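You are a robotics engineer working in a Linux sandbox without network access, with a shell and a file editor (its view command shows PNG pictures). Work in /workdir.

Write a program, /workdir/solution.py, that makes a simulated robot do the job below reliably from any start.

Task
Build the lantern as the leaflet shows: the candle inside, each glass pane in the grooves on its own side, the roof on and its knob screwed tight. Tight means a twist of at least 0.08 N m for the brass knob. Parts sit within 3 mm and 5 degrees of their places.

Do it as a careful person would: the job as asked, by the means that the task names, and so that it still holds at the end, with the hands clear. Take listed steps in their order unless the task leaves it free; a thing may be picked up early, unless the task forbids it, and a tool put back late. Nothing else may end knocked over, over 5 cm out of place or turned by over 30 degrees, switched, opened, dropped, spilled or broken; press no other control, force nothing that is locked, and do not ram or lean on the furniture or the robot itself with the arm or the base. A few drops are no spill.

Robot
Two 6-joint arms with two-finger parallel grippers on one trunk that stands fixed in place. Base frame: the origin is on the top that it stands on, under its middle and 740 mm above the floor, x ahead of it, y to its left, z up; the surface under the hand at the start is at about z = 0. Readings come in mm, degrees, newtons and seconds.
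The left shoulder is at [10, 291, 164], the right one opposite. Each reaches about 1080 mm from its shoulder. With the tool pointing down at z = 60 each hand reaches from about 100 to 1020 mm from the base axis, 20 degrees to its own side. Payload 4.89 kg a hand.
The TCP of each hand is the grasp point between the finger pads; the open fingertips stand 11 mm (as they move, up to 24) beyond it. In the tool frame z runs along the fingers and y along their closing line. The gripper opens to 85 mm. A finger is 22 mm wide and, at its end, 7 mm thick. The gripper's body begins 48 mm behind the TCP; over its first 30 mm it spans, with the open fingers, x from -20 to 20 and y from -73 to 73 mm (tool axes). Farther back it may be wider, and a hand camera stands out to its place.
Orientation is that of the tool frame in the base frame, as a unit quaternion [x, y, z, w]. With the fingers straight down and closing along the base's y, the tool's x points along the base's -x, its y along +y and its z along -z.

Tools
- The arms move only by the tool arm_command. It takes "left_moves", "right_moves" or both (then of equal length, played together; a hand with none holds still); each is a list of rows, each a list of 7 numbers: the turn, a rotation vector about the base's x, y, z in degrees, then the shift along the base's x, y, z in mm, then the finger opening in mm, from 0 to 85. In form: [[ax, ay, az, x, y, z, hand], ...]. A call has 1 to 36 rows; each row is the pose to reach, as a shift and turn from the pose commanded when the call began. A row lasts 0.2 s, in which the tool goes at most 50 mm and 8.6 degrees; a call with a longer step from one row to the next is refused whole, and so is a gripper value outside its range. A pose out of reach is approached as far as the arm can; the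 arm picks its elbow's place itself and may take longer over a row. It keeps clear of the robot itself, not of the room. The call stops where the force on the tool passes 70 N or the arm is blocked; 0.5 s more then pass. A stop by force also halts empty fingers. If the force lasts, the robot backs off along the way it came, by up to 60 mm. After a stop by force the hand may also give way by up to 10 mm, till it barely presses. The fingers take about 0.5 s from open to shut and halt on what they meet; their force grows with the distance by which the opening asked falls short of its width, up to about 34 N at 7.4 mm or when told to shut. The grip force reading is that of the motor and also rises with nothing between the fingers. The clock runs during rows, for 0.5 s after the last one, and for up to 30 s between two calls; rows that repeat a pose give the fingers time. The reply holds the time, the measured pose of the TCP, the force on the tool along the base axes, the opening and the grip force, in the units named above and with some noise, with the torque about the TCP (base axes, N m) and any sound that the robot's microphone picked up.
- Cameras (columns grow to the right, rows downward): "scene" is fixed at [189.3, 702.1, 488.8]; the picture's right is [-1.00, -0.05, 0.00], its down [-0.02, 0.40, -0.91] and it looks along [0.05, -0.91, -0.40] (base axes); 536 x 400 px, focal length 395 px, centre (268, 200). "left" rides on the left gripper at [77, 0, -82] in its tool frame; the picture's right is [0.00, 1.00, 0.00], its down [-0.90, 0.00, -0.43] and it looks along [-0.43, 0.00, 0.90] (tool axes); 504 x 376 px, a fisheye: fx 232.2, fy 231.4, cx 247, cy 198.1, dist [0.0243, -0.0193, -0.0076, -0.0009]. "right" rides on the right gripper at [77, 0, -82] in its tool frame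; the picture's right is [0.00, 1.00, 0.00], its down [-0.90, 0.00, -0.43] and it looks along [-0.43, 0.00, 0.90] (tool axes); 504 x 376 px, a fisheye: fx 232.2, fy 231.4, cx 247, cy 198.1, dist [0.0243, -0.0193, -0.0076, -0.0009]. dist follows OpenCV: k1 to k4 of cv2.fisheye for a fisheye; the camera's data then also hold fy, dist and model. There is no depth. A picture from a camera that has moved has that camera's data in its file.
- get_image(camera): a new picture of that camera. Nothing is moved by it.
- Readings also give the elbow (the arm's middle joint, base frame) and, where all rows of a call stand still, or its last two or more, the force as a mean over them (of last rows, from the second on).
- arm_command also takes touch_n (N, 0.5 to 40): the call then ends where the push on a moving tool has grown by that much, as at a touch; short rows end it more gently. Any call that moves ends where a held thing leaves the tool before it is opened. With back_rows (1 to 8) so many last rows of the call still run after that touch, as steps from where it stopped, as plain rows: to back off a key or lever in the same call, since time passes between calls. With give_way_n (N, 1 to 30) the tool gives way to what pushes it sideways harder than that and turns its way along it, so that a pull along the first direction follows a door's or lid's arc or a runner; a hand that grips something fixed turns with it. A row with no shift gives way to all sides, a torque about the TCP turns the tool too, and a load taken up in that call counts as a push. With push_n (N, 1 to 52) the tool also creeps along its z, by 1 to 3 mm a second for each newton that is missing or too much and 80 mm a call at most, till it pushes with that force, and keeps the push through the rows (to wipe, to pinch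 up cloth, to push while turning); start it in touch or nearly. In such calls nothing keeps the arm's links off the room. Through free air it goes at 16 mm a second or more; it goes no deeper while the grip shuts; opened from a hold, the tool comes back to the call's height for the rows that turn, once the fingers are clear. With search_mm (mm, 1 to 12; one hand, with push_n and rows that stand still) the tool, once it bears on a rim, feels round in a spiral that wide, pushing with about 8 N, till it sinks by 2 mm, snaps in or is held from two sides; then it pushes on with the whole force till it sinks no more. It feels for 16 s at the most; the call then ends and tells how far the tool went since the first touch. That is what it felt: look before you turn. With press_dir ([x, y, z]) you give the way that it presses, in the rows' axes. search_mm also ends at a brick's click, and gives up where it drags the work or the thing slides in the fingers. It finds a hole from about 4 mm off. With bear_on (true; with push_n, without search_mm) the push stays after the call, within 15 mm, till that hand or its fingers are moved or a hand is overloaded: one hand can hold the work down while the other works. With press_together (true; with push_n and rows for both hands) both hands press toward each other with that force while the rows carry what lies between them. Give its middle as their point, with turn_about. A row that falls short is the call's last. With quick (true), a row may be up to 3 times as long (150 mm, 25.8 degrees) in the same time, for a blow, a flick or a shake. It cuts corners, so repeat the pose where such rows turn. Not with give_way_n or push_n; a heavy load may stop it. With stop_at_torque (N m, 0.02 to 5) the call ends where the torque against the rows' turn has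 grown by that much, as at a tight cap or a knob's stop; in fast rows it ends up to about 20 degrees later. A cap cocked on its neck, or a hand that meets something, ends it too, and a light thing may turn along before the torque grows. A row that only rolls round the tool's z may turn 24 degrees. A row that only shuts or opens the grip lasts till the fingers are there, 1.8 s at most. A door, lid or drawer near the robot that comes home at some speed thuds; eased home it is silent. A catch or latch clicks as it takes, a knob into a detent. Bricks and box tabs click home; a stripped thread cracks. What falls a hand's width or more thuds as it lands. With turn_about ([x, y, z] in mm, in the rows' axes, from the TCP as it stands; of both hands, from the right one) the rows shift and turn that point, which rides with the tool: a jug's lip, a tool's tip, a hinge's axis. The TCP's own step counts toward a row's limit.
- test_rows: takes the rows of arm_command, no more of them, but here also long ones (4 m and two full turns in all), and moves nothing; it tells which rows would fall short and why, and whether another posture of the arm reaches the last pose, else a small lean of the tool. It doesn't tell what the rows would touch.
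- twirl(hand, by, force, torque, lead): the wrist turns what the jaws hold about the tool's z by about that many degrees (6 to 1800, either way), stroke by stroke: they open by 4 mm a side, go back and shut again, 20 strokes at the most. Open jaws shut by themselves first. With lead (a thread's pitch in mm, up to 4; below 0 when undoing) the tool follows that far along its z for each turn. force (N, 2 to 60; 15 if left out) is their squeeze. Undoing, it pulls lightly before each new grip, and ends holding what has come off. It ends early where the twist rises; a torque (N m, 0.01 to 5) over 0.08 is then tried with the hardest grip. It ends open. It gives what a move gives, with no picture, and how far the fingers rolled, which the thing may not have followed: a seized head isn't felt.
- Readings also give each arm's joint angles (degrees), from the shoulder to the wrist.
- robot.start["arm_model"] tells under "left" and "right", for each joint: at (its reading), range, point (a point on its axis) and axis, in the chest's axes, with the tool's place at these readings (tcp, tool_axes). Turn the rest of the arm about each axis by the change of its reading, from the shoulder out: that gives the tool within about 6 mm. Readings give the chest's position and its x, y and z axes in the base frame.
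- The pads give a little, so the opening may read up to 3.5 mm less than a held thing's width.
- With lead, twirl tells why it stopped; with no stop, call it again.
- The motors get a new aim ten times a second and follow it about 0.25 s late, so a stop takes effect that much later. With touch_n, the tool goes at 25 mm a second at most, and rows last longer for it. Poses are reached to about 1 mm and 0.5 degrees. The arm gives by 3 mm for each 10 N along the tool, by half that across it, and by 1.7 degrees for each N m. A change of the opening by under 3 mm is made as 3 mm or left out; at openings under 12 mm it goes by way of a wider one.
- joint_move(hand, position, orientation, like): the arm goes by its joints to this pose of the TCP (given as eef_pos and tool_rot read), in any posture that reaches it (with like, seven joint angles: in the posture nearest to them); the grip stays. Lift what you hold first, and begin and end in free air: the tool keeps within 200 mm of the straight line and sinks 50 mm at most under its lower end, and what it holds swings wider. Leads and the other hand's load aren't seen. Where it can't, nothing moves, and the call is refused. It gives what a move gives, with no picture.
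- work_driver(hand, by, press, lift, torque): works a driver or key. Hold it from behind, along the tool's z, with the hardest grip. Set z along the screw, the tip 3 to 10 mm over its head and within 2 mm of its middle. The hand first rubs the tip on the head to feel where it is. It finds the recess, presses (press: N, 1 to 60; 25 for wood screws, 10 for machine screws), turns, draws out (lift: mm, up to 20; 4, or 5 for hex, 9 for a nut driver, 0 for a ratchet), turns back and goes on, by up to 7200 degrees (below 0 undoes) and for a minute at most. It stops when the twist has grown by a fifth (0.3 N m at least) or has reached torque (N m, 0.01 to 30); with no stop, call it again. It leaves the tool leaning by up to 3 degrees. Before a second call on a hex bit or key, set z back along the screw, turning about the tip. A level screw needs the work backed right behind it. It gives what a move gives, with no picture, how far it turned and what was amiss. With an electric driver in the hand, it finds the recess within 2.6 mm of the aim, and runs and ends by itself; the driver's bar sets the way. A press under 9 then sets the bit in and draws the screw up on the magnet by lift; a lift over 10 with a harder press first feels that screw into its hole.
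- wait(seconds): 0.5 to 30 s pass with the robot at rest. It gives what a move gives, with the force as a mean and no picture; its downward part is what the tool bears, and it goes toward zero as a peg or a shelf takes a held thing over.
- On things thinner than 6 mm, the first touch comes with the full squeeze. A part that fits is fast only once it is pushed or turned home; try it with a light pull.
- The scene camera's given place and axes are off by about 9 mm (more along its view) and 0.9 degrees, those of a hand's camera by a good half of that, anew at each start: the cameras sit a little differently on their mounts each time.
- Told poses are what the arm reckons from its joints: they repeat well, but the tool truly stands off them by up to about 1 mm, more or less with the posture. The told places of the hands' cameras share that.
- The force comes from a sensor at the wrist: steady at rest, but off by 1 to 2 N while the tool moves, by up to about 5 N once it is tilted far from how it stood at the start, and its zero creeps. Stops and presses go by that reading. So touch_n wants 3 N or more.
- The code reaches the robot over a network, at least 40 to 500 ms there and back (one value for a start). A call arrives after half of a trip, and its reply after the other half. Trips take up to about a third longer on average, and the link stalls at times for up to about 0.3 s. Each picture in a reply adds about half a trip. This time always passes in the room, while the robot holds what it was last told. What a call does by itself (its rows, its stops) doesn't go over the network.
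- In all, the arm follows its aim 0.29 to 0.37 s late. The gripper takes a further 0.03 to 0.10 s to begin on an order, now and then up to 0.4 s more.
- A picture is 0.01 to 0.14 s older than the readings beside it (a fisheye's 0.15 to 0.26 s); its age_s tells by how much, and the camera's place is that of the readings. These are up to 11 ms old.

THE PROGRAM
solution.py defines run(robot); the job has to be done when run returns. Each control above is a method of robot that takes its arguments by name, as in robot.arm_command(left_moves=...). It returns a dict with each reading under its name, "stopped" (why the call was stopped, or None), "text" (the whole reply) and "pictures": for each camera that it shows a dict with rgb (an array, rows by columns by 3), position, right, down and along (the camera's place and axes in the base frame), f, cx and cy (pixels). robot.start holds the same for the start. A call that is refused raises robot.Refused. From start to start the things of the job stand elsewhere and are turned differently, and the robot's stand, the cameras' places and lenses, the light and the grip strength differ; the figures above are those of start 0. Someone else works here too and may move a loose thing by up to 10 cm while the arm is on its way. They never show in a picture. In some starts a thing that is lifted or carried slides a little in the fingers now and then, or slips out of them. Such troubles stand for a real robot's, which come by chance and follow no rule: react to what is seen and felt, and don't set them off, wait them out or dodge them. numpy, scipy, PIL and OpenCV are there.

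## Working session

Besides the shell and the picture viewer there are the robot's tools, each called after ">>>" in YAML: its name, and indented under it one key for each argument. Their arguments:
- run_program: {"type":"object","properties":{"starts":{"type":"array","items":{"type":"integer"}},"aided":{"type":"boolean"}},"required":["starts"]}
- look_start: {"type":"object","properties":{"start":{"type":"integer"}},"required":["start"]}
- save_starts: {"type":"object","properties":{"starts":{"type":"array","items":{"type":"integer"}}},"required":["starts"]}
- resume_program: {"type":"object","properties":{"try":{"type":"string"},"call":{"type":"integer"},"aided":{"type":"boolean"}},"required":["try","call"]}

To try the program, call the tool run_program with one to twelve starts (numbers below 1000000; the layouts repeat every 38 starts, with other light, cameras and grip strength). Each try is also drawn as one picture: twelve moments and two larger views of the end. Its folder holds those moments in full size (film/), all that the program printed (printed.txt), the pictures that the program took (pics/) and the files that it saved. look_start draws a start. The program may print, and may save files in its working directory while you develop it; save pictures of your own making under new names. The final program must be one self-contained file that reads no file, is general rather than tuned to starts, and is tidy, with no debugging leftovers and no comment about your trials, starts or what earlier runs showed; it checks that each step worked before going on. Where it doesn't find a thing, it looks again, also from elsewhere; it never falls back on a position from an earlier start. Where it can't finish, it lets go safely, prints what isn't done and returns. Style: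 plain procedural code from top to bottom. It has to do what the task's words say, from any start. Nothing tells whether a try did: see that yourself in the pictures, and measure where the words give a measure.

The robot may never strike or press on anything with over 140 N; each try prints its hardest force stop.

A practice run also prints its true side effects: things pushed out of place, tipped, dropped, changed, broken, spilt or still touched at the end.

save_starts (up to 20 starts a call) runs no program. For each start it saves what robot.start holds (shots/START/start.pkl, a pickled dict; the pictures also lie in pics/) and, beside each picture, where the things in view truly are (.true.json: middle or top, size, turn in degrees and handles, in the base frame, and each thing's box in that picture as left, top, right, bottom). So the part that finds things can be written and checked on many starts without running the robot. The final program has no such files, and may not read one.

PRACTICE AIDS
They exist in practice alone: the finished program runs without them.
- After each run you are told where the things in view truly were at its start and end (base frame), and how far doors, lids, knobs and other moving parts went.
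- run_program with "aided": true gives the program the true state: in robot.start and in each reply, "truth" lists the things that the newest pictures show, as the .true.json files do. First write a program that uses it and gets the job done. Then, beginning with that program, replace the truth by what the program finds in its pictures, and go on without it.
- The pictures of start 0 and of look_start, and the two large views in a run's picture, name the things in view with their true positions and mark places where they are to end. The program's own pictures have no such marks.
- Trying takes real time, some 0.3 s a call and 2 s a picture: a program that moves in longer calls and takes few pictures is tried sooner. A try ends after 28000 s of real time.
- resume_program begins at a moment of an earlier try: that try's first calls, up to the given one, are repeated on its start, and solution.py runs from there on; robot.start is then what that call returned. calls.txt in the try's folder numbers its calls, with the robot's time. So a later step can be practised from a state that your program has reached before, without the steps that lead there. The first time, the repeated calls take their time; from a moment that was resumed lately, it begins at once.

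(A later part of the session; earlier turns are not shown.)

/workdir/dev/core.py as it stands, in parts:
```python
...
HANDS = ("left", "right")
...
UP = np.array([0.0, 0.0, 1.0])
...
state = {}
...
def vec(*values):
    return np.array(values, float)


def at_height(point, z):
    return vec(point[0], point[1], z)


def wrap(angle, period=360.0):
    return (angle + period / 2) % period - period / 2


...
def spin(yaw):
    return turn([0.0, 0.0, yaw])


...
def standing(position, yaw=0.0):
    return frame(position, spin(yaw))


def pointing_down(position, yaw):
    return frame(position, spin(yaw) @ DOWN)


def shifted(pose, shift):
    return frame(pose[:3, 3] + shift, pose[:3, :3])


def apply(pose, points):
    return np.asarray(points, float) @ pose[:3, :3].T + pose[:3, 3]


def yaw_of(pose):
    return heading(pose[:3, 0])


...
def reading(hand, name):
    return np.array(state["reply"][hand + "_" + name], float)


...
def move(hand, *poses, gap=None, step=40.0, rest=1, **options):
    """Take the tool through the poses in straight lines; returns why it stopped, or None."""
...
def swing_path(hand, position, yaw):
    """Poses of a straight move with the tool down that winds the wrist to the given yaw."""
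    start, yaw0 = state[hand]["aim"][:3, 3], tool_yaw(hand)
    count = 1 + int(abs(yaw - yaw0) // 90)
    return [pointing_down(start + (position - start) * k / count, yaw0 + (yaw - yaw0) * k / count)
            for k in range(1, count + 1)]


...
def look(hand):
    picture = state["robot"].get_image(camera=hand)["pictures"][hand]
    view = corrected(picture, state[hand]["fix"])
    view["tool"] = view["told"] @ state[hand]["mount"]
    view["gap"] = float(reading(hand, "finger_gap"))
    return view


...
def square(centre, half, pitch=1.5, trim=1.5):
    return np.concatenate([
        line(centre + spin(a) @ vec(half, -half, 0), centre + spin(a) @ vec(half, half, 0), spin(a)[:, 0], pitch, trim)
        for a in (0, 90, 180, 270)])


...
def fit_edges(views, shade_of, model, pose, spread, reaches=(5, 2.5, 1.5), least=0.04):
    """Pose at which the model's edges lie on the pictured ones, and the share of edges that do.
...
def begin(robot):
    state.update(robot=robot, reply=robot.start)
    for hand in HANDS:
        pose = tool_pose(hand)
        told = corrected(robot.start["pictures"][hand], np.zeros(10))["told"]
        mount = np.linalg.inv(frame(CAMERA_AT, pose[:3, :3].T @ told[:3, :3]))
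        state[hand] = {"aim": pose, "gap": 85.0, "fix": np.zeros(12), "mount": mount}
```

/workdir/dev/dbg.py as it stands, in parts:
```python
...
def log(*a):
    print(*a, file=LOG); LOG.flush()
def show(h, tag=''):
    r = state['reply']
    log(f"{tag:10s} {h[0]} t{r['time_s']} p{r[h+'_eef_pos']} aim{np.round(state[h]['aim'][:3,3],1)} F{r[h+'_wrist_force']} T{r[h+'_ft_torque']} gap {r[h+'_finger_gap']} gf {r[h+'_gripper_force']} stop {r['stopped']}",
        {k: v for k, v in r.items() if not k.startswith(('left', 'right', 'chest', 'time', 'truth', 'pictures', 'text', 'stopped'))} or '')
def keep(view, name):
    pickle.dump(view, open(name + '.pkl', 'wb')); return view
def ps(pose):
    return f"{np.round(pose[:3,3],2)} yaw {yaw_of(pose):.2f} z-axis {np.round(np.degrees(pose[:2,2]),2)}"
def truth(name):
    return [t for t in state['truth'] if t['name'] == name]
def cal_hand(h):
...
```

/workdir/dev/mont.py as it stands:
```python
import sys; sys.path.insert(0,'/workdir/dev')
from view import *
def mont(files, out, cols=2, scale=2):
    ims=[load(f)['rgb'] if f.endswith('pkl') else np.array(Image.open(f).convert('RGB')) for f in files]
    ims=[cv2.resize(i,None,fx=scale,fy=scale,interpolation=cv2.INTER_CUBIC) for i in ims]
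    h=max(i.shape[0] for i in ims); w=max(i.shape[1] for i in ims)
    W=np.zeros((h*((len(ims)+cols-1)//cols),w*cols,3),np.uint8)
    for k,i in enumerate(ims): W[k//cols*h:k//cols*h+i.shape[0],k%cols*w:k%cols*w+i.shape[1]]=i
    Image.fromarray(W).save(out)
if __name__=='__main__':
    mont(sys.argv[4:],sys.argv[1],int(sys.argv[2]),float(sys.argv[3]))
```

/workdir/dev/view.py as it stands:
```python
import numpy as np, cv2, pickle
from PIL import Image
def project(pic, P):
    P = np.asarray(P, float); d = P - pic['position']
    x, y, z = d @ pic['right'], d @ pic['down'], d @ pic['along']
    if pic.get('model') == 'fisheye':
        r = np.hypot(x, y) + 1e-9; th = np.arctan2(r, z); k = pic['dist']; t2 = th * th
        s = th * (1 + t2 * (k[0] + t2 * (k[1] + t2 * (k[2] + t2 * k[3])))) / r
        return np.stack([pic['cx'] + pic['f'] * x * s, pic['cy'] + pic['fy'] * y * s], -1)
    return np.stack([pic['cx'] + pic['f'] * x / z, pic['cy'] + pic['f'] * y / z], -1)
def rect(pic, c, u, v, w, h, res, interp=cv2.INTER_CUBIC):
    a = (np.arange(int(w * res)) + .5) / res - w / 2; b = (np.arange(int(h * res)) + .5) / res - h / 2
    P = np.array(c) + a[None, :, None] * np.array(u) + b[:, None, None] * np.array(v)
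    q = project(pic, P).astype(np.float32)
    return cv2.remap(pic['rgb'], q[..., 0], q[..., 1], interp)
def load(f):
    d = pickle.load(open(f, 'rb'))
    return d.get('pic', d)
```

```bash
cd /workdir && python3 - <<'E'
import json,glob
for s in range(38):
    seen={}
    for f in glob.glob(f'shots/{s}/pics/*.true.json'):
        d=json.load(open(f))
        for t in (d if isinstance(d,list) else d.get('things',d)):
            seen[(t['name'],tuple(t['centre']))]=t
    print(s,' | '.join(f"{t['name'][:12]} {t['centre'][:2]} {t['yaw']}" for k,t in sorted(seen.items()) if t['name'] in('lantern base','copper roof','brass knob','battery candle','post holder')))
E
ls tmp | head -80
```

```text
0 battery cand [198.0, -81.0] 165.0 | brass knob [397.0, -447.0] 119.0 | copper roof [213.0, -368.0] -139.0 | lantern base [328.0, -80.0] -77.0 | post holder [390.0, -312.0] -98.0
1 battery cand [424.0, -51.0] -78.0 | brass knob [327.0, 77.0] -52.0 | copper roof [240.0, -268.0] -124.0 | lantern base [231.0, -83.0] -30.0 | post holder [424.0, -195.0] -73.0
2 battery cand [163.0, 48.0] -11.0 | brass knob [49.0, 115.0] 80.0 | copper roof [184.0, -227.0] 175.0 | lantern base [368.0, -22.0] -86.0 | post holder [360.0, -204.0] -52.0
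3 battery cand [442.0, 117.0] 39.0 | brass knob [360.0, 114.0] -32.0 | copper roof [248.0, -169.0] -97.0 | lantern base [216.0, 68.0] 129.0 | post holder [411.0, -126.0] -79.0
4 battery cand [436.0, 36.0] -73.0 | brass knob [340.0, -294.0] 127.0 | copper roof [147.0, -232.0] -154.0 | lantern base [184.0, -25.0] 136.0 | post holder [382.0, -138.0] -97.0
5 battery cand [240.0, -140.0] -114.0 | brass knob [402.0, 108.0] 67.0 | copper roof [188.0, -287.0] 137.0 | lantern base [299.0, 53.0] -172.0 | post holder [394.0, -192.0] -79.0
6 battery cand [402.0, 82.0] -93.0 | brass knob [381.0, 200.0] -54.0 | copper roof [206.0, -240.0] 27.0 | lantern base [277.0, -13.0] 125.0 | post holder [427.0, -147.0] -87.0
7 battery cand [164.0, -45.0] -176.0 | brass knob [109.0, -30.0] -160.0 | copper roof [117.0, -212.0] 45.0 | lantern base [357.0, -20.0] -117.0 | post holder [351.0, -287.0] -113.0
8 battery cand [281.0, -101.0] 22.0 | brass knob [444.0, -138.0] -143.0 | copper roof [198.0, -242.0] 17.0 | lantern base [257.0, 10.0] 3.0 | post holder [369.0, -249.0] -87.0
9 battery cand [164.0, 77.0] 48.0 | brass knob [239.0, 20.0] 85.0 | copper roof [95.0, -164.0] -151.0 | lantern base [358.0, 46.0] 107.0 | post holder [392.0, -205.0] -108.0
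10 battery cand [380.0, 26.0] 0.0 | brass knob [403.0, -45.0] 6.0 | copper roof [232.0, -245.0] 93.0 | lantern base [262.0, 1.0] -101.0 | post holder [375.0, -227.0] -70.0
11 battery cand [398.0, -294.0] -16.0 | brass knob [378.0, 32.0] -63.0 | copper roof [139.0, -122.0] 133.0 | lantern base [170.0, 163.0] 142.0 | post holder [330.0, -134.0] -87.0
12 battery cand [114.0, -190.0] -109.0 | brass knob [85.0, -127.0] -151.0 | copper roof [272.0, -325.0] 102.0 | lantern base [188.0, -64.0] -82.0 | post holder [421.0, -148.0] -104.0
13 battery cand [534.0, -289.0] -136.0 | brass knob [107.0, 27.0] -156.0 | copper roof [248.0, -214.0] 84.0 | lantern base [314.0, 53.0] 130.0 | post holder [375.0, -187.0] -96.0
14 battery cand [196.0, 196.0] -14.0 | brass knob [364.0, 196.0] -121.0 | copper roof [92.0, -238.0] -28.0 | lantern base [235.0, 67.0] -88.0 | post holder [443.0, -122.0] -107.0
15 battery cand [112.0, -173.0] 66.0 | brass knob [458.0, -412.0] -136.0 | copper roof [227.0, -345.0] 20.0 | lantern base [319.0, -15.0] 76.0 | post holder [388.0, -243.0] -104.0
16 battery cand [349.0, -33.0] -59.0 | brass knob [342.0, 37.0] 18.0 | copper roof [253.0, -256.0] 169.0 | lantern base [220.0, -55.0] -129.0 | post holder [382.0, -271.0] -94.0
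17 battery cand [188.0, 155.0] -29.0 | brass knob [430.0, 120.0] -28.0 | copper roof [252.0, -266.0] 11.0 | lantern base [306.0, 20.0] -149.0 | post holder [407.0, -181.0] -109.0
18 battery cand [451.0, -88.0] -128.0 | brass knob [552.0, -338.0] 81.0 | copper roof [110.0, -247.0] 121.0 | lantern base [262.0, -36.0] 145.0 | post holder [387.0, -292.0] -77.0
19 battery cand [252.0, 33.0] 168.0 | brass knob [211.0, 91.0] 77.0 | copper roof [88.0, -167.0] -143.0 | lantern base [107.0, 167.0] -1.0 | post holder [327.0, -158.0] -87.0
20 battery cand [253.0, -93.0] -168.0 | brass knob [511.0, -345.0] -167.0 | copper roof [137.0, -227.0] -50.0 | lantern base [388.0, 39.0] 81.0 | post holder [398.0, -178.0] -82.0
21 battery cand [159.0, -145.0] -72.0 | brass knob [210.0, -47.0] -12.0 | copper roof [234.0, -261.0] -96.0 | lantern base [425.0, -12.0] 155.0 | post holder [410.0, -264.0] -88.0
22 battery cand [384.0, 13.0] -100.0 | brass knob [485.0, 245.0] 125.0 | copper roof [217.0, -110.0] -171.0 | lantern base [197.0, 63.0] 173.0 | post holder [399.0, -190.0] -81.0
23 battery cand [338.0, -8.0] -139.0 | brass knob [107.0, 124.0] -16.0 | copper roof [145.0, -178.0] -33.0 | lantern base [222.0, -4.0] 96.0 | post holder [435.0, -199.0] -79.0
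24 battery cand [396.0, 11.0] 34.0 | brass knob [397.0, -81.0] 179.0 | copper roof [257.0, -306.0] -54.0 | lantern base [255.0, -22.0] 39.0 | post holder [398.0, -214.0] -86.0
25 battery cand [181.0, -78.0] -46.0 | brass knob [389.0, 1.0] 72.0 | copper roof [66.0, -204.0] -86.0 | lantern base [140.0, 59.0] 92.0 | post holder [389.0, -208.0] -91.0
26 battery cand [264.0, -141.0] -93.0 | brass knob [564.0, -196.0] -9.0 | copper roof [142.0, -8.0] 95.0 | lantern base [326.0, -20.0] -165.0 | post holder [392.0, -214.0] -81.0
27 battery cand [171.0, 83.0] -27.0 | brass knob [107.0, 41.0] -94.0 | copper roof [210.0, -223.0] 76.0 | lantern base [398.0, 82.0] 99.0 | post holder [402.0, -107.0] -71.0
28 battery cand [277.0, 123.0] 23.0 | brass knob [102.0, 0.0] 112.0 | copper roof [181.0, -247.0] -143.0 | lantern base [319.0, -15.0] -1.0 | post holder [354.0, -212.0] -78.0
29 battery cand [174.0, -185.0] 109.0 | copper roof [135.0, -75.0] -169.0 | lantern base [325.0, -51.0] -73.0 | post holder [343.0, -275.0] -88.0
30 brass knob [247.0, -86.0] -53.0 | copper roof [202.0, -296.0] -56.0 | lantern base [259.0, 38.0] -73.0 | post holder [389.0, -188.0] -110.0
31 battery cand [251.0, -18.0] -118.0 | brass knob [370.0, 193.0] -44.0 | copper roof [169.0, -218.0] 24.0 | lantern base [180.0, 137.0] 170.0 | post holder [389.0, -150.0] -74.0
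32 battery cand [399.0, 60.0] 86.0 | brass knob [228.0, -262.0] -51.0 | copper roof [208.0, -136.0] -124.0 | lantern base [169.0, 48.0] -131.0 | post holder [384.0, -185.0] -90.0
33 battery cand [373.0, -189.0] -176.0 | brass knob [285.0, 24.0] 63.0 | copper roof [155.0, -71.0] -20.0 | lantern base [173.0, 125.0] 157.0 | post holder [287.0, -149.0] -91.0
34 battery cand [259.0, -531.0] -38.0 | brass knob [182.0, -147.0] -17.0 | copper roof [244.0, -286.0] 88.0 | lantern base [419.0, -158.0] 179.0 | post holder [364.0, -335.0] -89.0
35 battery cand [237.0, -97.0] 146.0 | brass knob [246.0, -318.0] 167.0 | copper roof [259.0, -460.0] 58.0 | lantern base [398.0, -132.0] -163.0 | post holder [431.0, -377.0] -102.0
36 battery cand [154.0, 12.0] -99.0 | brass knob [224.0, 43.0] -108.0 | copper roof [187.0, -224.0] 176.0 | lantern base [348.0, -36.0] -104.0 | post holder [378.0, -246.0] -76.0
37 battery cand [142.0, 129.0] -63.0 | brass knob [487.0, -381.0] -85.0 | copper roof [91.0, -248.0] 151.0 | lantern base [178.0, -63.0] 35.0 | post holder [359.0, -172.0] -81.0
P4.pkl
a.png
b.png
c.png
caldata.pkl
leaf.png
m0.png
m1.png
m2.png
s0_left.png
s0_right.png
s0_scene.png
s1_left.png
s1_right.png
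s1_scene.png
```

View /workdir/tmp/leaf.png

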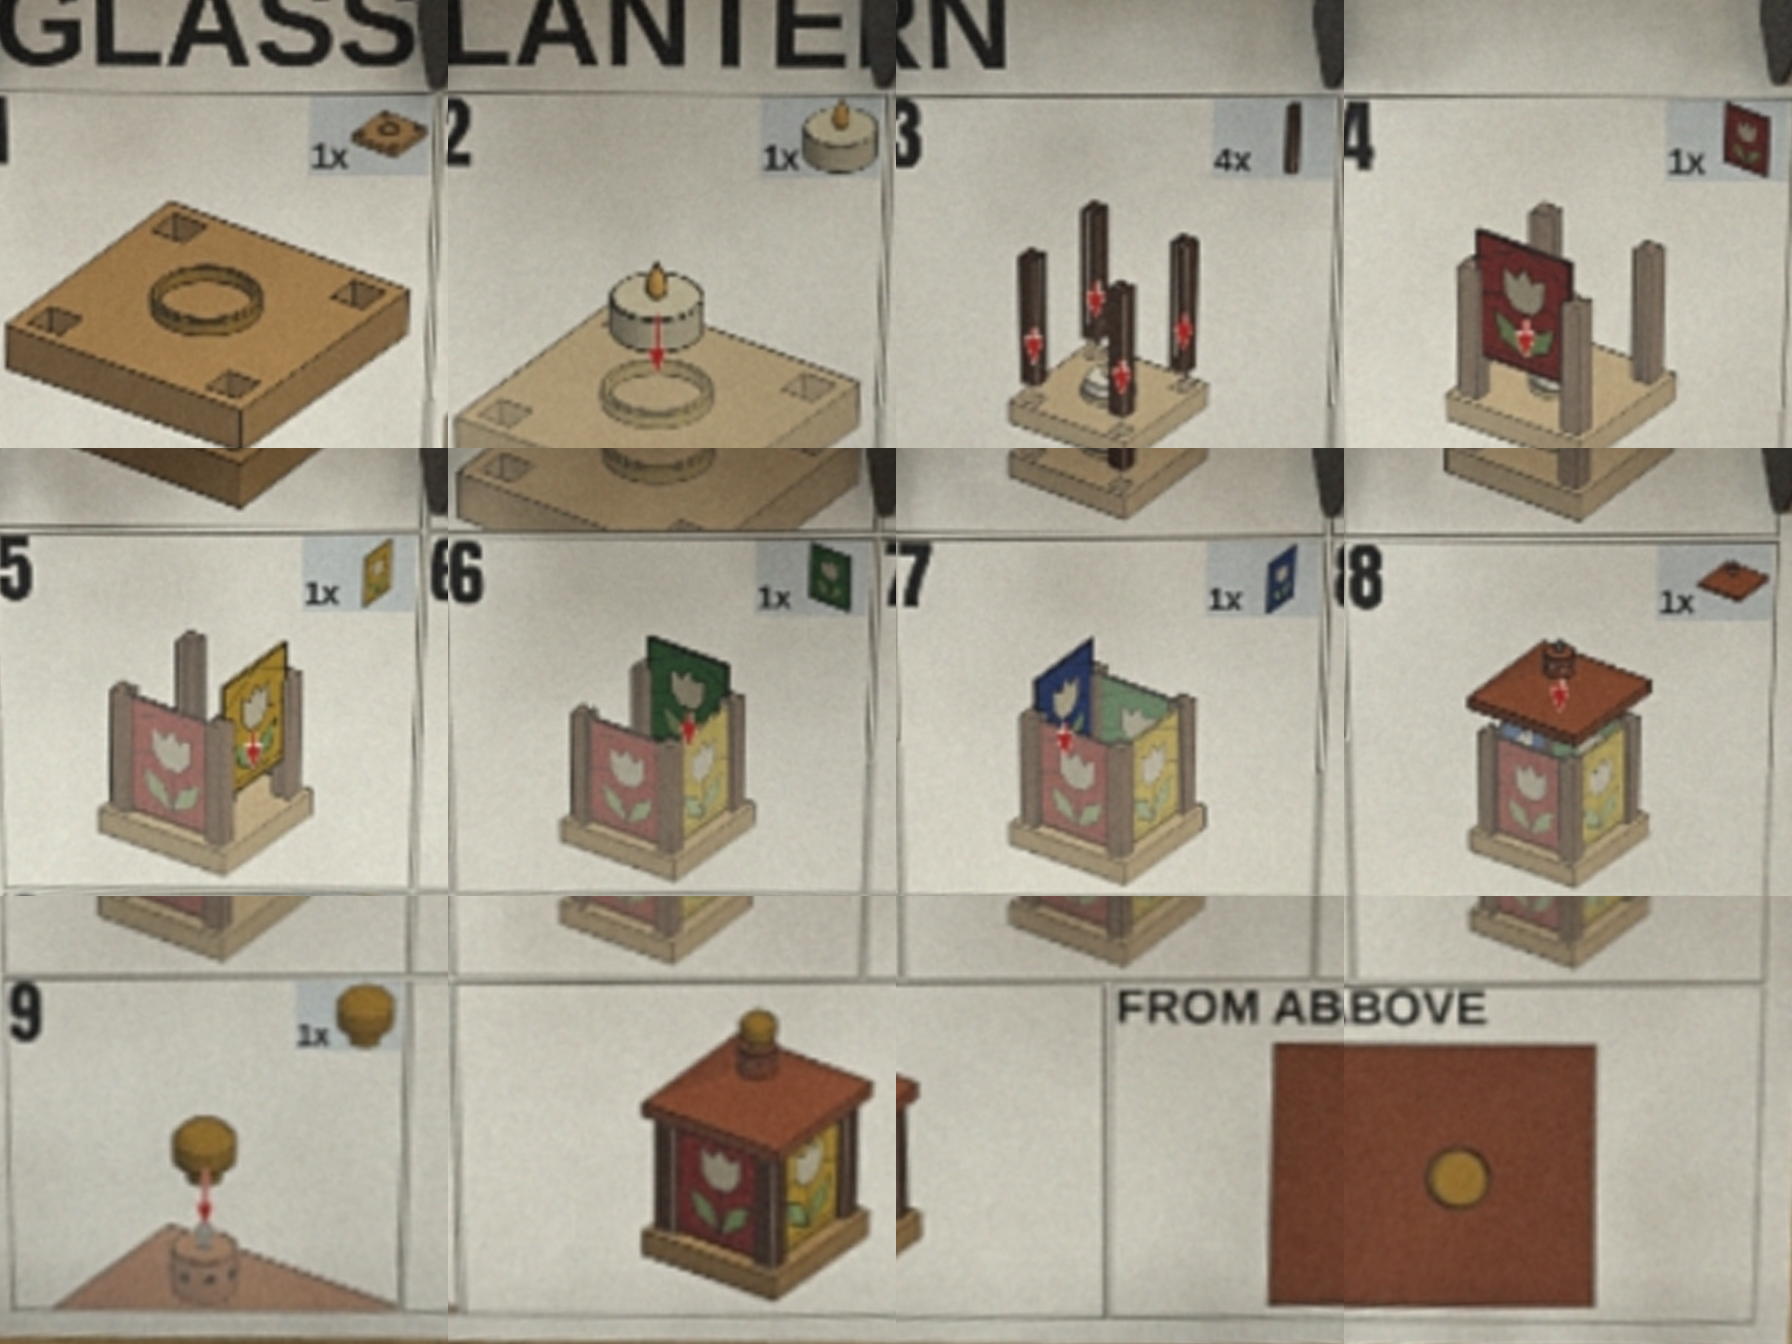

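```bash
cd /workdir && cat > dev/e2.py <<'E'
SOCKETS = np.concatenate([square(spin(a) @ vec(45, 45, 0) + UP * 22, 8.25) for a in (0, 90, 180, 270)])
def post_top(view, pose):
    return square(UP * 130, 8, 1.0, 1.0)
def fit_base(v, pose):
    return fit_edges([v], brightness, lambda v, p: SOCKETS, pose, (5, 5, 1, 0, 0, 5))
def run(robot):
    begin(robot); state['truth'] = robot.start['truth']
    for h in HANDS: move(h, shifted(state[h]['aim'], UP * (380 - state[h]['aim'][2, 3])))
    move('right', pointing_down(vec(520, -420, 420), 0))
    cal_hand('left')
    t = truth('lantern base')[0]; base = standing(at_height(t['centre'], 0), wrap(t['yaw'], 90))
    h = 'left'
    yy = yaw_of(base)
    move(h, *swing_path(h, at_height(base[:3, 3], 150) + spin(yy) @ vec(50, 0, 0), yy), rest=2)
    b, q = fit_base(keep(look(h), f'lbase'), base); log('lbase', ps(b), q)
    for i, t in enumerate(truth('glass pane')):
        gy = wrap(t['yaw'], 180)
        move(h, *swing_path(h, at_height(t['centre'], 250), gy))
        move(h, pointing_down(at_height(t['centre'], 160) + spin(gy) @ vec(60, 0, 0), gy), rest=2); keep(look(h), f'pane{i}_a')
        move(h, pointing_down(at_height(t['centre'], 160) + spin(gy) @ vec(60, 40, 0), gy), rest=2); keep(look(h), f'pane{i}_b')
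    move('left', pointing_down(vec(330, 200, 330), 0))
    move('left', pointing_down(vec(520, 420, 420), 0))
    h = 'right'
    cal_hand(h)
    move(h, *swing_path(h, at_height(base[:3, 3], 150) + spin(yy) @ vec(50, 0, 0), yy), rest=2)
    base, q = fit_base(keep(look(h), f'rbase'), base); log('rbase', ps(base), q)
    yy = yaw_of(base)
    c = vec(*truth('battery candle')[0]['centre'])
    move(h, *swing_path(h, at_height(c, 180), yy), gap=60)
    move(h, pointing_down(at_height(c, 30.5), yy))
    move(h, gap=0, rest=0)
    move(h, pointing_down(at_height(c, 90), yy))
    move(h, pointing_down(at_height(base[:3, 3], 90), yy), pointing_down(at_height(base[:3, 3], 65), yy), rest=3)
    move(h, pointing_down(at_height(base[:3, 3], 48), yy), step=2, touch_n=4, rest=0); show(h, 'down')
    move(h, gap=55, rest=0)
    move(h, pointing_down(at_height(base[:3, 3], 180), yy))
    for i, t in enumerate(truth('grooved post')):
        post = standing(at_height(t['centre'], 6), t['yaw'])
        gy = wrap(t['yaw'] - (90 if i % 2 else 0), 180); gy = gy + 180 if gy < -90 else gy
        move(h, *swing_path(h, at_height(post[:3, 3], 175) + spin(gy) @ vec(77, 0, 0), gy), gap=40, rest=2)
        post, q = fit_edges([keep(look(h), f'post{i}')], brightness, post_top, post, (5, 5, 0, 0, 0, 5)); log('post', ps(post), q, t['centre'], t['yaw'], state['last_fit'][3])
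        gy += wrap(yaw_of(post) - gy, 90)
        move(h, pointing_down(at_height(post[:3, 3], 175), gy), pointing_down(at_height(post[:3, 3], 124), gy), rest=2)
        move(h, gap=0, rest=0)
        move(h, pointing_down(at_height(post[:3, 3], 150), gy), step=5, rest=0)
        move(h, pointing_down(at_height(post[:3, 3], 275), gy))
        py = yaw_of(post)
        cands = [(abs(gy + d), gy + d, k) for k in range(4) for d in [wrap(yaw_of(base) + 90 * k - py)] if k not in state.setdefault('used', [])]
        _, ty, k = min(cands); state['used'].append(k)
        s = apply(base, spin(90 * k) @ vec(-45, -45, 0))
        move(h, *swing_path(h, at_height(s, 275), ty))
        move(h, pointing_down(at_height(s, 144), ty), rest=3); show(h, 'over'); keep(look(h), f'post{i}_over')
        move(h, pointing_down(at_height(s, 118), ty), step=2, touch_n=5, rest=0); show(h, 'down')
        if i == 0:
            for z in (120, 117, 114, 111, 108):
                move(h, pointing_down(at_height(s, z), ty), step=1, rest=3); show(h, f'z{z}')
            move(h, pointing_down(at_height(s, 128), ty), step=2, rest=3); show(h, 'pull')
            move(h, pointing_down(at_height(s, 110), ty), step=2, touch_n=5, rest=0); show(h, 'down')
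        move(h, gap=35, rest=0)
        move(h, pointing_down(at_height(s, 190), ty), rest=2)
    for y, z in ((0, 180), (90, 180), (0, 220)):
        move(h, *swing_path(h, at_height(base[:3, 3], z) + spin(yy + y) @ vec(77, 0, 0), yy + y), gap=85, rest=2); keep(look(h), f'rposts{y}_{z}')
    t = truth('copper roof')[0]; gy = wrap(t['yaw'], 90)
    for k, (z, d) in enumerate(((200, 77), (120, 77), (100, 0))):
        move(h, *swing_path(h, at_height(t['centre'], z) + spin(gy) @ vec(d, 0, 0), gy), rest=2); keep(look(h), f'roof{k}')
    move(h, shifted(state[h]['aim'], UP * 150))
    t = truth('brass knob')[0]
    for k, (z, d) in enumerate(((250, 77), (180, 77), (180, 0))):
        move(h, *swing_path(h, at_height(t['centre'], z) + spin(gy) @ vec(d, 0, 0), gy), rest=2); keep(look(h), f'knob{k}')
    move(h, shifted(state[h]['aim'], UP * 150))
    move('right', pointing_down(vec(520, -420, 420), 0))
    h = 'left'
    move('left', pointing_down(vec(330, 200, 330), 0))
    for y, z in ((0, 180), (-90, 180)):
        move(h, *swing_path(h, at_height(base[:3, 3], z) + spin(yy + y) @ vec(77, 0, 0), yy + y), gap=85, rest=2); keep(look(h), f'lposts{y}_{z}')
    move(h, *swing_path(h, at_height(base[:3, 3], 280), yy))
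    pickle.dump({k: state[k]['fix'] for k in HANDS}, open('fix.pkl', 'wb'))
    log(repr({k: state[k]['fix'].round(3).tolist() for k in HANDS}))
E
cat dev/core.py dev/dbg.py dev/e2.py > solution.py
```

```text
(no output)
```

>>> run_program:
  starts: [10]
  aided: true

```text
start 10: the program ran to its end; ended at 235 s after 139 calls; force stops 0; side effects: none; picture: runs/008_start10/film.png
truly, at the start (base frame, mm): lantern base middle [262.0, 1.0, 15.0], turned -101.0 degrees; grooved post middle [350.0, -159.0, 71.0], turned 110.0 degrees; grooved post middle [367.0, -204.0, 71.0], turned -160.0 degrees; grooved post middle [383.0, -249.0, 71.0], turned 110.0 degrees; grooved post middle [400.0, -294.0, 71.0], turned -160.0 degrees; battery candle middle [380.0, 26.0, 17.0], turned 0.0 degrees; glass pane middle [188.0, 261.0, 60.0], turned -110.0 degrees; glass pane middle [386.0, 303.0, 60.0], turned -95.0 degrees; glass pane middle [227.0, 368.0, 60.0], turned -110.0 degrees; glass pane middle [378.0, 189.0, 60.0], turned -95.0 degrees; copper roof middle [232.0, -245.0, 32.0], turned 93.0 degrees; brass knob middle [403.0, -45.0, 13.0], turned 6.0 degrees; lantern leaflet middle [578.0, 129.0, 133.0], turned -94.0 degrees; post holder middle [375.0, -227.0, 11.0], turned -70.0 degrees; pane holder middle [382.0, 246.0, 10.0], turned -95.0 degrees; pane holder middle [206.0, 315.0, 10.0], turned -110.0 degrees
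truly, at the end (base frame, mm): lantern base middle [262.0, 2.0, 15.0], turned -101.0 degrees; grooved post middle [315.0, 37.0, 69.0], turned 169.0 degrees; grooved post middle [226.0, 54.0, 69.0], turned -101.0 degrees; grooved post middle [297.0, -51.0, 69.0], turned 80.0 degrees; grooved post middle [209.0, -34.0, 69.0], turned -11.0 degrees; battery candle middle [262.0, 2.0, 39.0], turned -1.0 degrees; glass pane middle [190.0, 260.0, 60.0], turned -110.0 degrees; glass pane middle [386.0, 303.0, 60.0], turned -95.0 degrees; glass pane middle [225.0, 369.0, 60.0], turned -110.0 degrees; glass pane middle [378.0, 189.0, 60.0], turned -95.0 degrees; copper roof middle [232.0, -245.0, 32.0], turned 93.0 degrees; brass knob middle [403.0, -45.0, 13.0], turned 6.0 degrees; post holder middle [374.0, -227.0, 11.0], turned -70.0 degrees; pane holder middle [382.0, 246.0, 10.0], turned -95.0 degrees; lantern leaflet middle [578.0, 129.0, 133.0], turned -94.0 degrees; pane holder middle [207.0, 315.0, 10.0], turned -110.0 degrees
```

```bash
cd /workdir && cut -c1-260 runs/008_start10/log.txt; R=runs/008_start10; python3 dev/mont.py tmp/a.png 2 2 $R/rposts0_180.pkl $R/lposts0_180.pkl $R/pane0_a.pkl $R/pane0_b.pkl
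```

```text
cal left [ 2.02 -3.53  2.96 -0.04  0.2   0.01  0.19  0.45  0.12 -0.14  0.01  0.03] 1331 2.943382961
lbase [262.82   2.42   0.02] yaw -10.95 z-axis [0. 0.] 1.0
cal right [ 0.69  0.27  2.88 -0.11  0.42 -0.25  0.07  0.21 -0.4  -0.22  0.01 -0.03] 1011 3.46285064
rbase [261.98   1.48   0.57] yaw -10.72 z-axis [0. 0.] 1.0
down       r t92.6 p[262.3, 1.8, 52.5] aim[262.3   1.8  52.5] F[0.1, 0.0, 0.8] T[0.02, 0.0, 0.01] gap 36.5 gf 26.9 stop stopped in row 9 (right hand): the force on the tool changed by as much as was asked; the commanded pose now lies on the row's line, as far 
post [ 349.81 -158.54    6.  ] yaw 110.49 z-axis [0. 0.] 0.9 [350.0, -159.0, 71.0] 110.0 [ 0.49  0.02  0.49 -0.04]
over       r t109.5 p[314.2, 37.3, 144.4] aim[314.6  37.3 144. ] F[-0.1, -0.5, 0.1] T[0.06, -0.01, 0.0] gap 15.9 gf 26.5 stop None 
down       r t112.8 p[314.3, 37.4, 122.3] aim[314.3  37.4 122.3] F[0.2, -0.6, -0.2] T[0.08, 0.03, 0.0] gap 15.9 gf 27.3 stop stopped in row 13 (right hand): the force on the tool changed by as much as was asked; the commanded pose now lies on the row's line, a
z120       r t114.7 p[314.5, 37.6, 122.3] aim[314.6  37.3 120. ] F[-0.3, -1.0, 4.8] T[-0.01, 0.08, 0.0] gap 15.9 gf 27.1 stop None 
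z117       r t116.6 p[315.0, 37.8, 121.8] aim[314.6  37.3 117. ] F[-1.2, -1.2, 12.0] T[-0.08, 0.1, 0.0] gap 15.9 gf 27.0 stop None 
z114       r t118.5 p[315.4, 37.9, 120.5] aim[315.4  37.9 120.5] F[-0.4, -1.7, 15.5] T[-0.14, 0.03, -0.01] gap 15.9 gf 27.0 stop None 
z111       r t121.8 p[315.2, 37.6, 111.8] aim[314.6  37.3 111. ] F[-0.3, -1.7, 15.9] T[-0.1, 0.07, -0.01] gap 15.9 gf 27.1 stop None 
z108       r t123.6 p[315.4, 37.6, 108.9] aim[314.6  37.3 108. ] F[-0.2, -1.6, 15.4] T[-0.01, 0.04, -0.01] gap 15.9 gf 26.8 stop None 
pull       r t126.9 p[313.8, 36.7, 121.5] aim[313.8  36.7 121.5] F[0.3, -0.4, -1.1] T[0.05, 0.03, -0.01] gap 15.9 gf 27.1 stop None 
down       r t128.8 p[314.8, 36.5, 110.2] aim[314.6  37.3 110. ] F[-0.7, 0.0, -0.4] T[0.01, 0.12, 0.0] gap 15.9 gf 26.5 stop None 
post [ 366.7  -204.33    6.  ] yaw -159.84 z-axis [0. 0.] 0.95 [367.0, -204.0, 71.0] -160.0 [ 0.4   0.21  0.16 -0.04]
over       r t145.9 p[226.5, 53.6, 143.5] aim[226.1  54.1 144. ] F[0.4, 0.1, 0.0] T[-0.01, 0.04, 0.0] gap 15.9 gf 26.5 stop None 
down       r t149.2 p[226.8, 53.6, 122.0] aim[226.8  53.6 122. ] F[0.3, -0.1, 0.8] T[0.02, 0.04, 0.01] gap 15.9 gf 26.7 stop stopped in row 13 (right hand): the force on the tool changed by as much as was asked; the commanded pose now lies on the row's line, a
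post [ 383.11 -249.22    6.  ] yaw 109.80 z-axis [0. 0.] 0.95 [383.0, -249.0, 71.0] 110.0 [-0.24 -0.03 -0.2   0.01]
over       r t165.8 p[297.4, -50.9, 144.1] aim[297.8 -51.1 144. ] F[0.2, -0.4, -0.1] T[0.06, 0.02, 0.0] gap 15.9 gf 26.7 stop None 
down       r t169.2 p[297.3, -50.8, 122.4] aim[297.3 -50.8 122.4] F[0.3, -0.2, 0.5] T[0.0, 0.01, 0.0] gap 15.9 gf 27.1 stop stopped in row 13 (right hand): the force on the tool changed by as much as was asked; the commanded pose now lies on the row's line, as
post [ 398.66 -294.66    6.  ] yaw -160.32 z-axis [0. 0.] 0.9166666666666666 [400.0, -294.0, 71.0] -160.0 [ 1.49  0.16 -0.32 -0.01]
over       r t188.2 p[209.2, -34.2, 144.1] aim[209.4 -34.4 144. ] F[0.1, -0.1, 0.1] T[0.03, 0.01, 0.0] gap 15.9 gf 26.2 stop None 
down       r t191.6 p[209.2, -34.0, 121.7] aim[209.2 -34.  121.7] F[0.0, -0.3, 0.4] T[0.07, -0.03, 0.01] gap 15.9 gf 26.8 stop stopped in row 13 (right hand): the force on the tool changed by as much as was asked; the commanded pose now lies on the row's line,
{'left': [2.024, -3.53, 2.961, -0.038, 0.199, 0.015, 0.194, 0.454, 0.123, -0.141, 0.006, 0.029], 'right': [0.685, 0.267, 2.881, -0.113, 0.418, -0.248, 0.069, 0.213, -0.396, -0.219, 0.007, -0.031]}
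```

View /workdir/tmp/a.png

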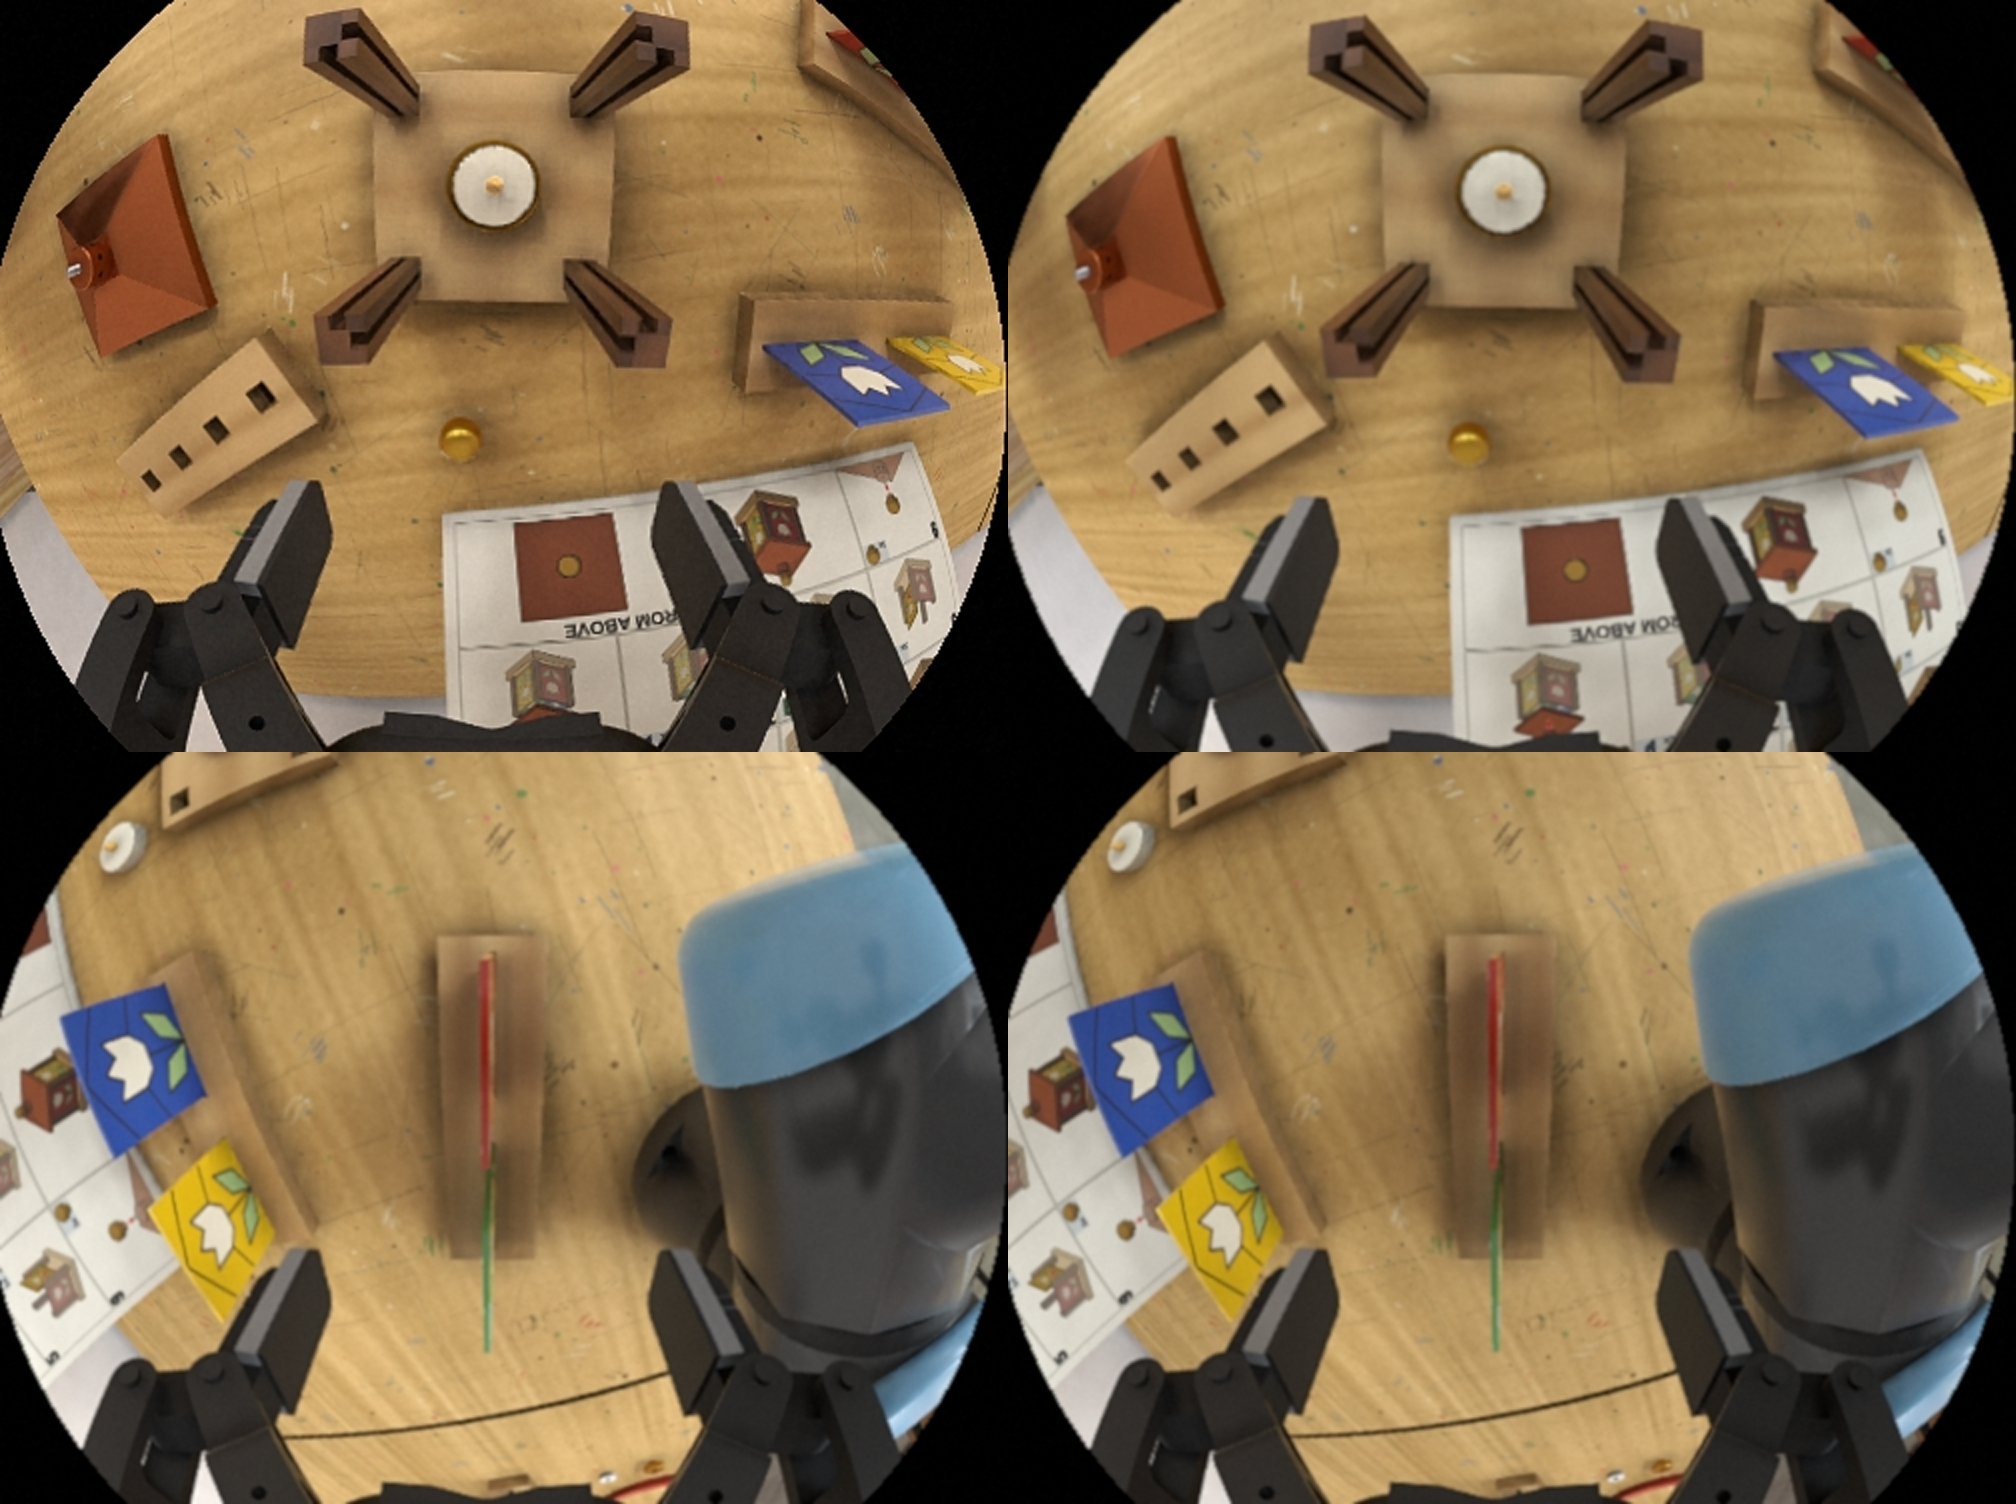

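```bash
cd /workdir && cat >> dev/dbg.py <<'E'
def resume(robot, fixes):
    state['robot'] = robot
    r = robot.wait(seconds=0.5)
    r['pictures'] = {h: robot.get_image(camera=h)['pictures'][h] for h in HANDS}
    class R: pass
    rr = R(); rr.start = r
    begin(rr); state['robot'] = robot
    for h in HANDS:
        state[h]['fix'] = np.array(fixes[h]); state[h]['gap'] = min(85.0, float(reading(h, 'finger_gap')))
E
cat > dev/e3.py <<'E'
FIX = {'left': [2.024, -3.53, 2.961, -0.038, 0.199, 0.015, 0.194, 0.454, 0.123, -0.141, 0.006, 0.029], 'right': [0.685, 0.267, 2.881, -0.113, 0.418, -0.248, 0.069, 0.213, -0.396, -0.219, 0.007, -0.031]}
def run(robot):
    resume(robot, FIX)
    move('left', pointing_down(vec(330, 200, 380), 0))
    move('left', pointing_down(vec(520, 560, 480), 0))
    h = 'right'
    base = standing(vec(262, 1.6, 0), -10.8)
    panes = [((188, 261), 70), ((386, 303), 85), ((227, 368), 70), ((378, 189), 85)]
    move(h, pointing_down(vec(330, -100, 330), 0))
    for i, (c, gy) in enumerate(panes):
        if i in (0, 2): gy -= 180
        move(h, *swing_path(h, at_height(c, 260), gy), gap=30)
        for k, d in enumerate(((60, 0), (60, 30), (0, 0))):
            r = move(h, pointing_down(at_height(c, 160) + spin(gy) @ vec(*d, 0), gy), rest=2); keep(look(h), f'pane{i}_{k}'); show(h, 'look')
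        move(h, pointing_down(at_height(c, 108), gy), rest=2); show(h, 'at pane'); keep(look(h), f'pane{i}_at')
        move(h, gap=0, rest=2); show(h, 'grip'); keep(look(h), f'pane{i}_grip')
        move(h, pointing_down(at_height(c, 130), gy), step=4, rest=2); show(h, 'out')
        move(h, pointing_down(at_height(c, 260), gy), rest=2); keep(look(h), f'pane{i}_held')
        side = yaw_of(base) + 90 * i
        s = spin(side) @ vec(45, 0, 0) + base[:3, 3]
        ty = wrap(side + 90, 180)
        move(h, *swing_path(h, at_height(s, 260), ty))
        move(h, pointing_down(at_height(s, 241), ty), rest=3); show(h, 'over'); keep(look(h), f'pane{i}_over')
        for z in (238, 236, 234, 232, 228, 220, 200, 160, 130):
            move(h, pointing_down(at_height(s, z), ty), step=3, rest=3); show(h, f'z{z}')
            if z == 228: keep(look(h), f'pane{i}_in')
            if reading(h, 'wrist_force')[2] > 6: break
        if z > 130:
            keep(look(h), f'pane{i}_stuck'); return
        move(h, pointing_down(at_height(s, 112), ty), step=2, touch_n=5, rest=0); show(h, 'down'); keep(look(h), f'pane{i}_down')
        move(h, gap=20, rest=0)
        move(h, pointing_down(at_height(s, 260), ty), rest=2); keep(look(h), f'pane{i}_done')
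E
cat dev/core.py dev/dbg.py dev/e3.py > solution.py
```

```text
(no output)
```

>>> resume_program:
  try: "runs/008_start10"
  call: 139

```text
start 10: the program ran to its end; ended at 417 s after 134 calls; force stops 0; side effects: none; picture: runs/009_start10/film.png
truly, at the start (base frame, mm): lantern base middle [262.0, 1.0, 15.0], turned -101.0 degrees; grooved post middle [350.0, -159.0, 71.0], turned 110.0 degrees; grooved post middle [367.0, -204.0, 71.0], turned -160.0 degrees; grooved post middle [383.0, -249.0, 71.0], turned 110.0 degrees; grooved post middle [400.0, -294.0, 71.0], turned -160.0 degrees; battery candle middle [380.0, 26.0, 17.0], turned 0.0 degrees; glass pane middle [188.0, 261.0, 60.0], turned -110.0 degrees; glass pane middle [386.0, 303.0, 60.0], turned -95.0 degrees; glass pane middle [227.0, 368.0, 60.0], turned -110.0 degrees; glass pane middle [378.0, 189.0, 60.0], turned -95.0 degrees; copper roof middle [232.0, -245.0, 32.0], turned 93.0 degrees; brass knob middle [403.0, -45.0, 13.0], turned 6.0 degrees; lantern leaflet middle [578.0, 129.0, 133.0], turned -94.0 degrees; post holder middle [375.0, -227.0, 11.0], turned -70.0 degrees; pane holder middle [382.0, 246.0, 10.0], turned -95.0 degrees; pane holder middle [206.0, 315.0, 10.0], turned -110.0 degrees
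truly, at the end (base frame, mm): lantern base middle [262.0, 2.0, 15.0], turned -101.0 degrees; grooved post middle [315.0, 37.0, 69.0], turned 169.0 degrees; grooved post middle [226.0, 54.0, 69.0], turned -101.0 degrees; grooved post middle [297.0, -51.0, 69.0], turned 79.0 degrees; grooved post middle [209.0, -34.0, 69.0], turned -11.0 degrees; battery candle middle [262.0, 2.0, 39.0], turned -1.0 degrees; glass pane middle [190.0, 260.0, 60.0], turned -110.0 degrees; glass pane middle [270.0, 46.0, 76.0], turned 169.0 degrees; glass pane middle [225.0, 369.0, 60.0], turned -110.0 degrees; glass pane middle [254.0, -42.0, 76.0], turned 169.0 degrees; copper roof middle [232.0, -245.0, 32.0], turned 93.0 degrees; brass knob middle [403.0, -45.0, 13.0], turned 6.0 degrees; post holder middle [374.0, -227.0, 11.0], turned -70.0 degrees; lantern leaflet middle [578.0, 129.0, 133.0], turned -94.0 degrees; pane holder middle [382.0, 246.0, 10.0], turned -95.0 degrees; pane holder middle [207.0, 315.0, 10.0], turned -110.0 degrees
```

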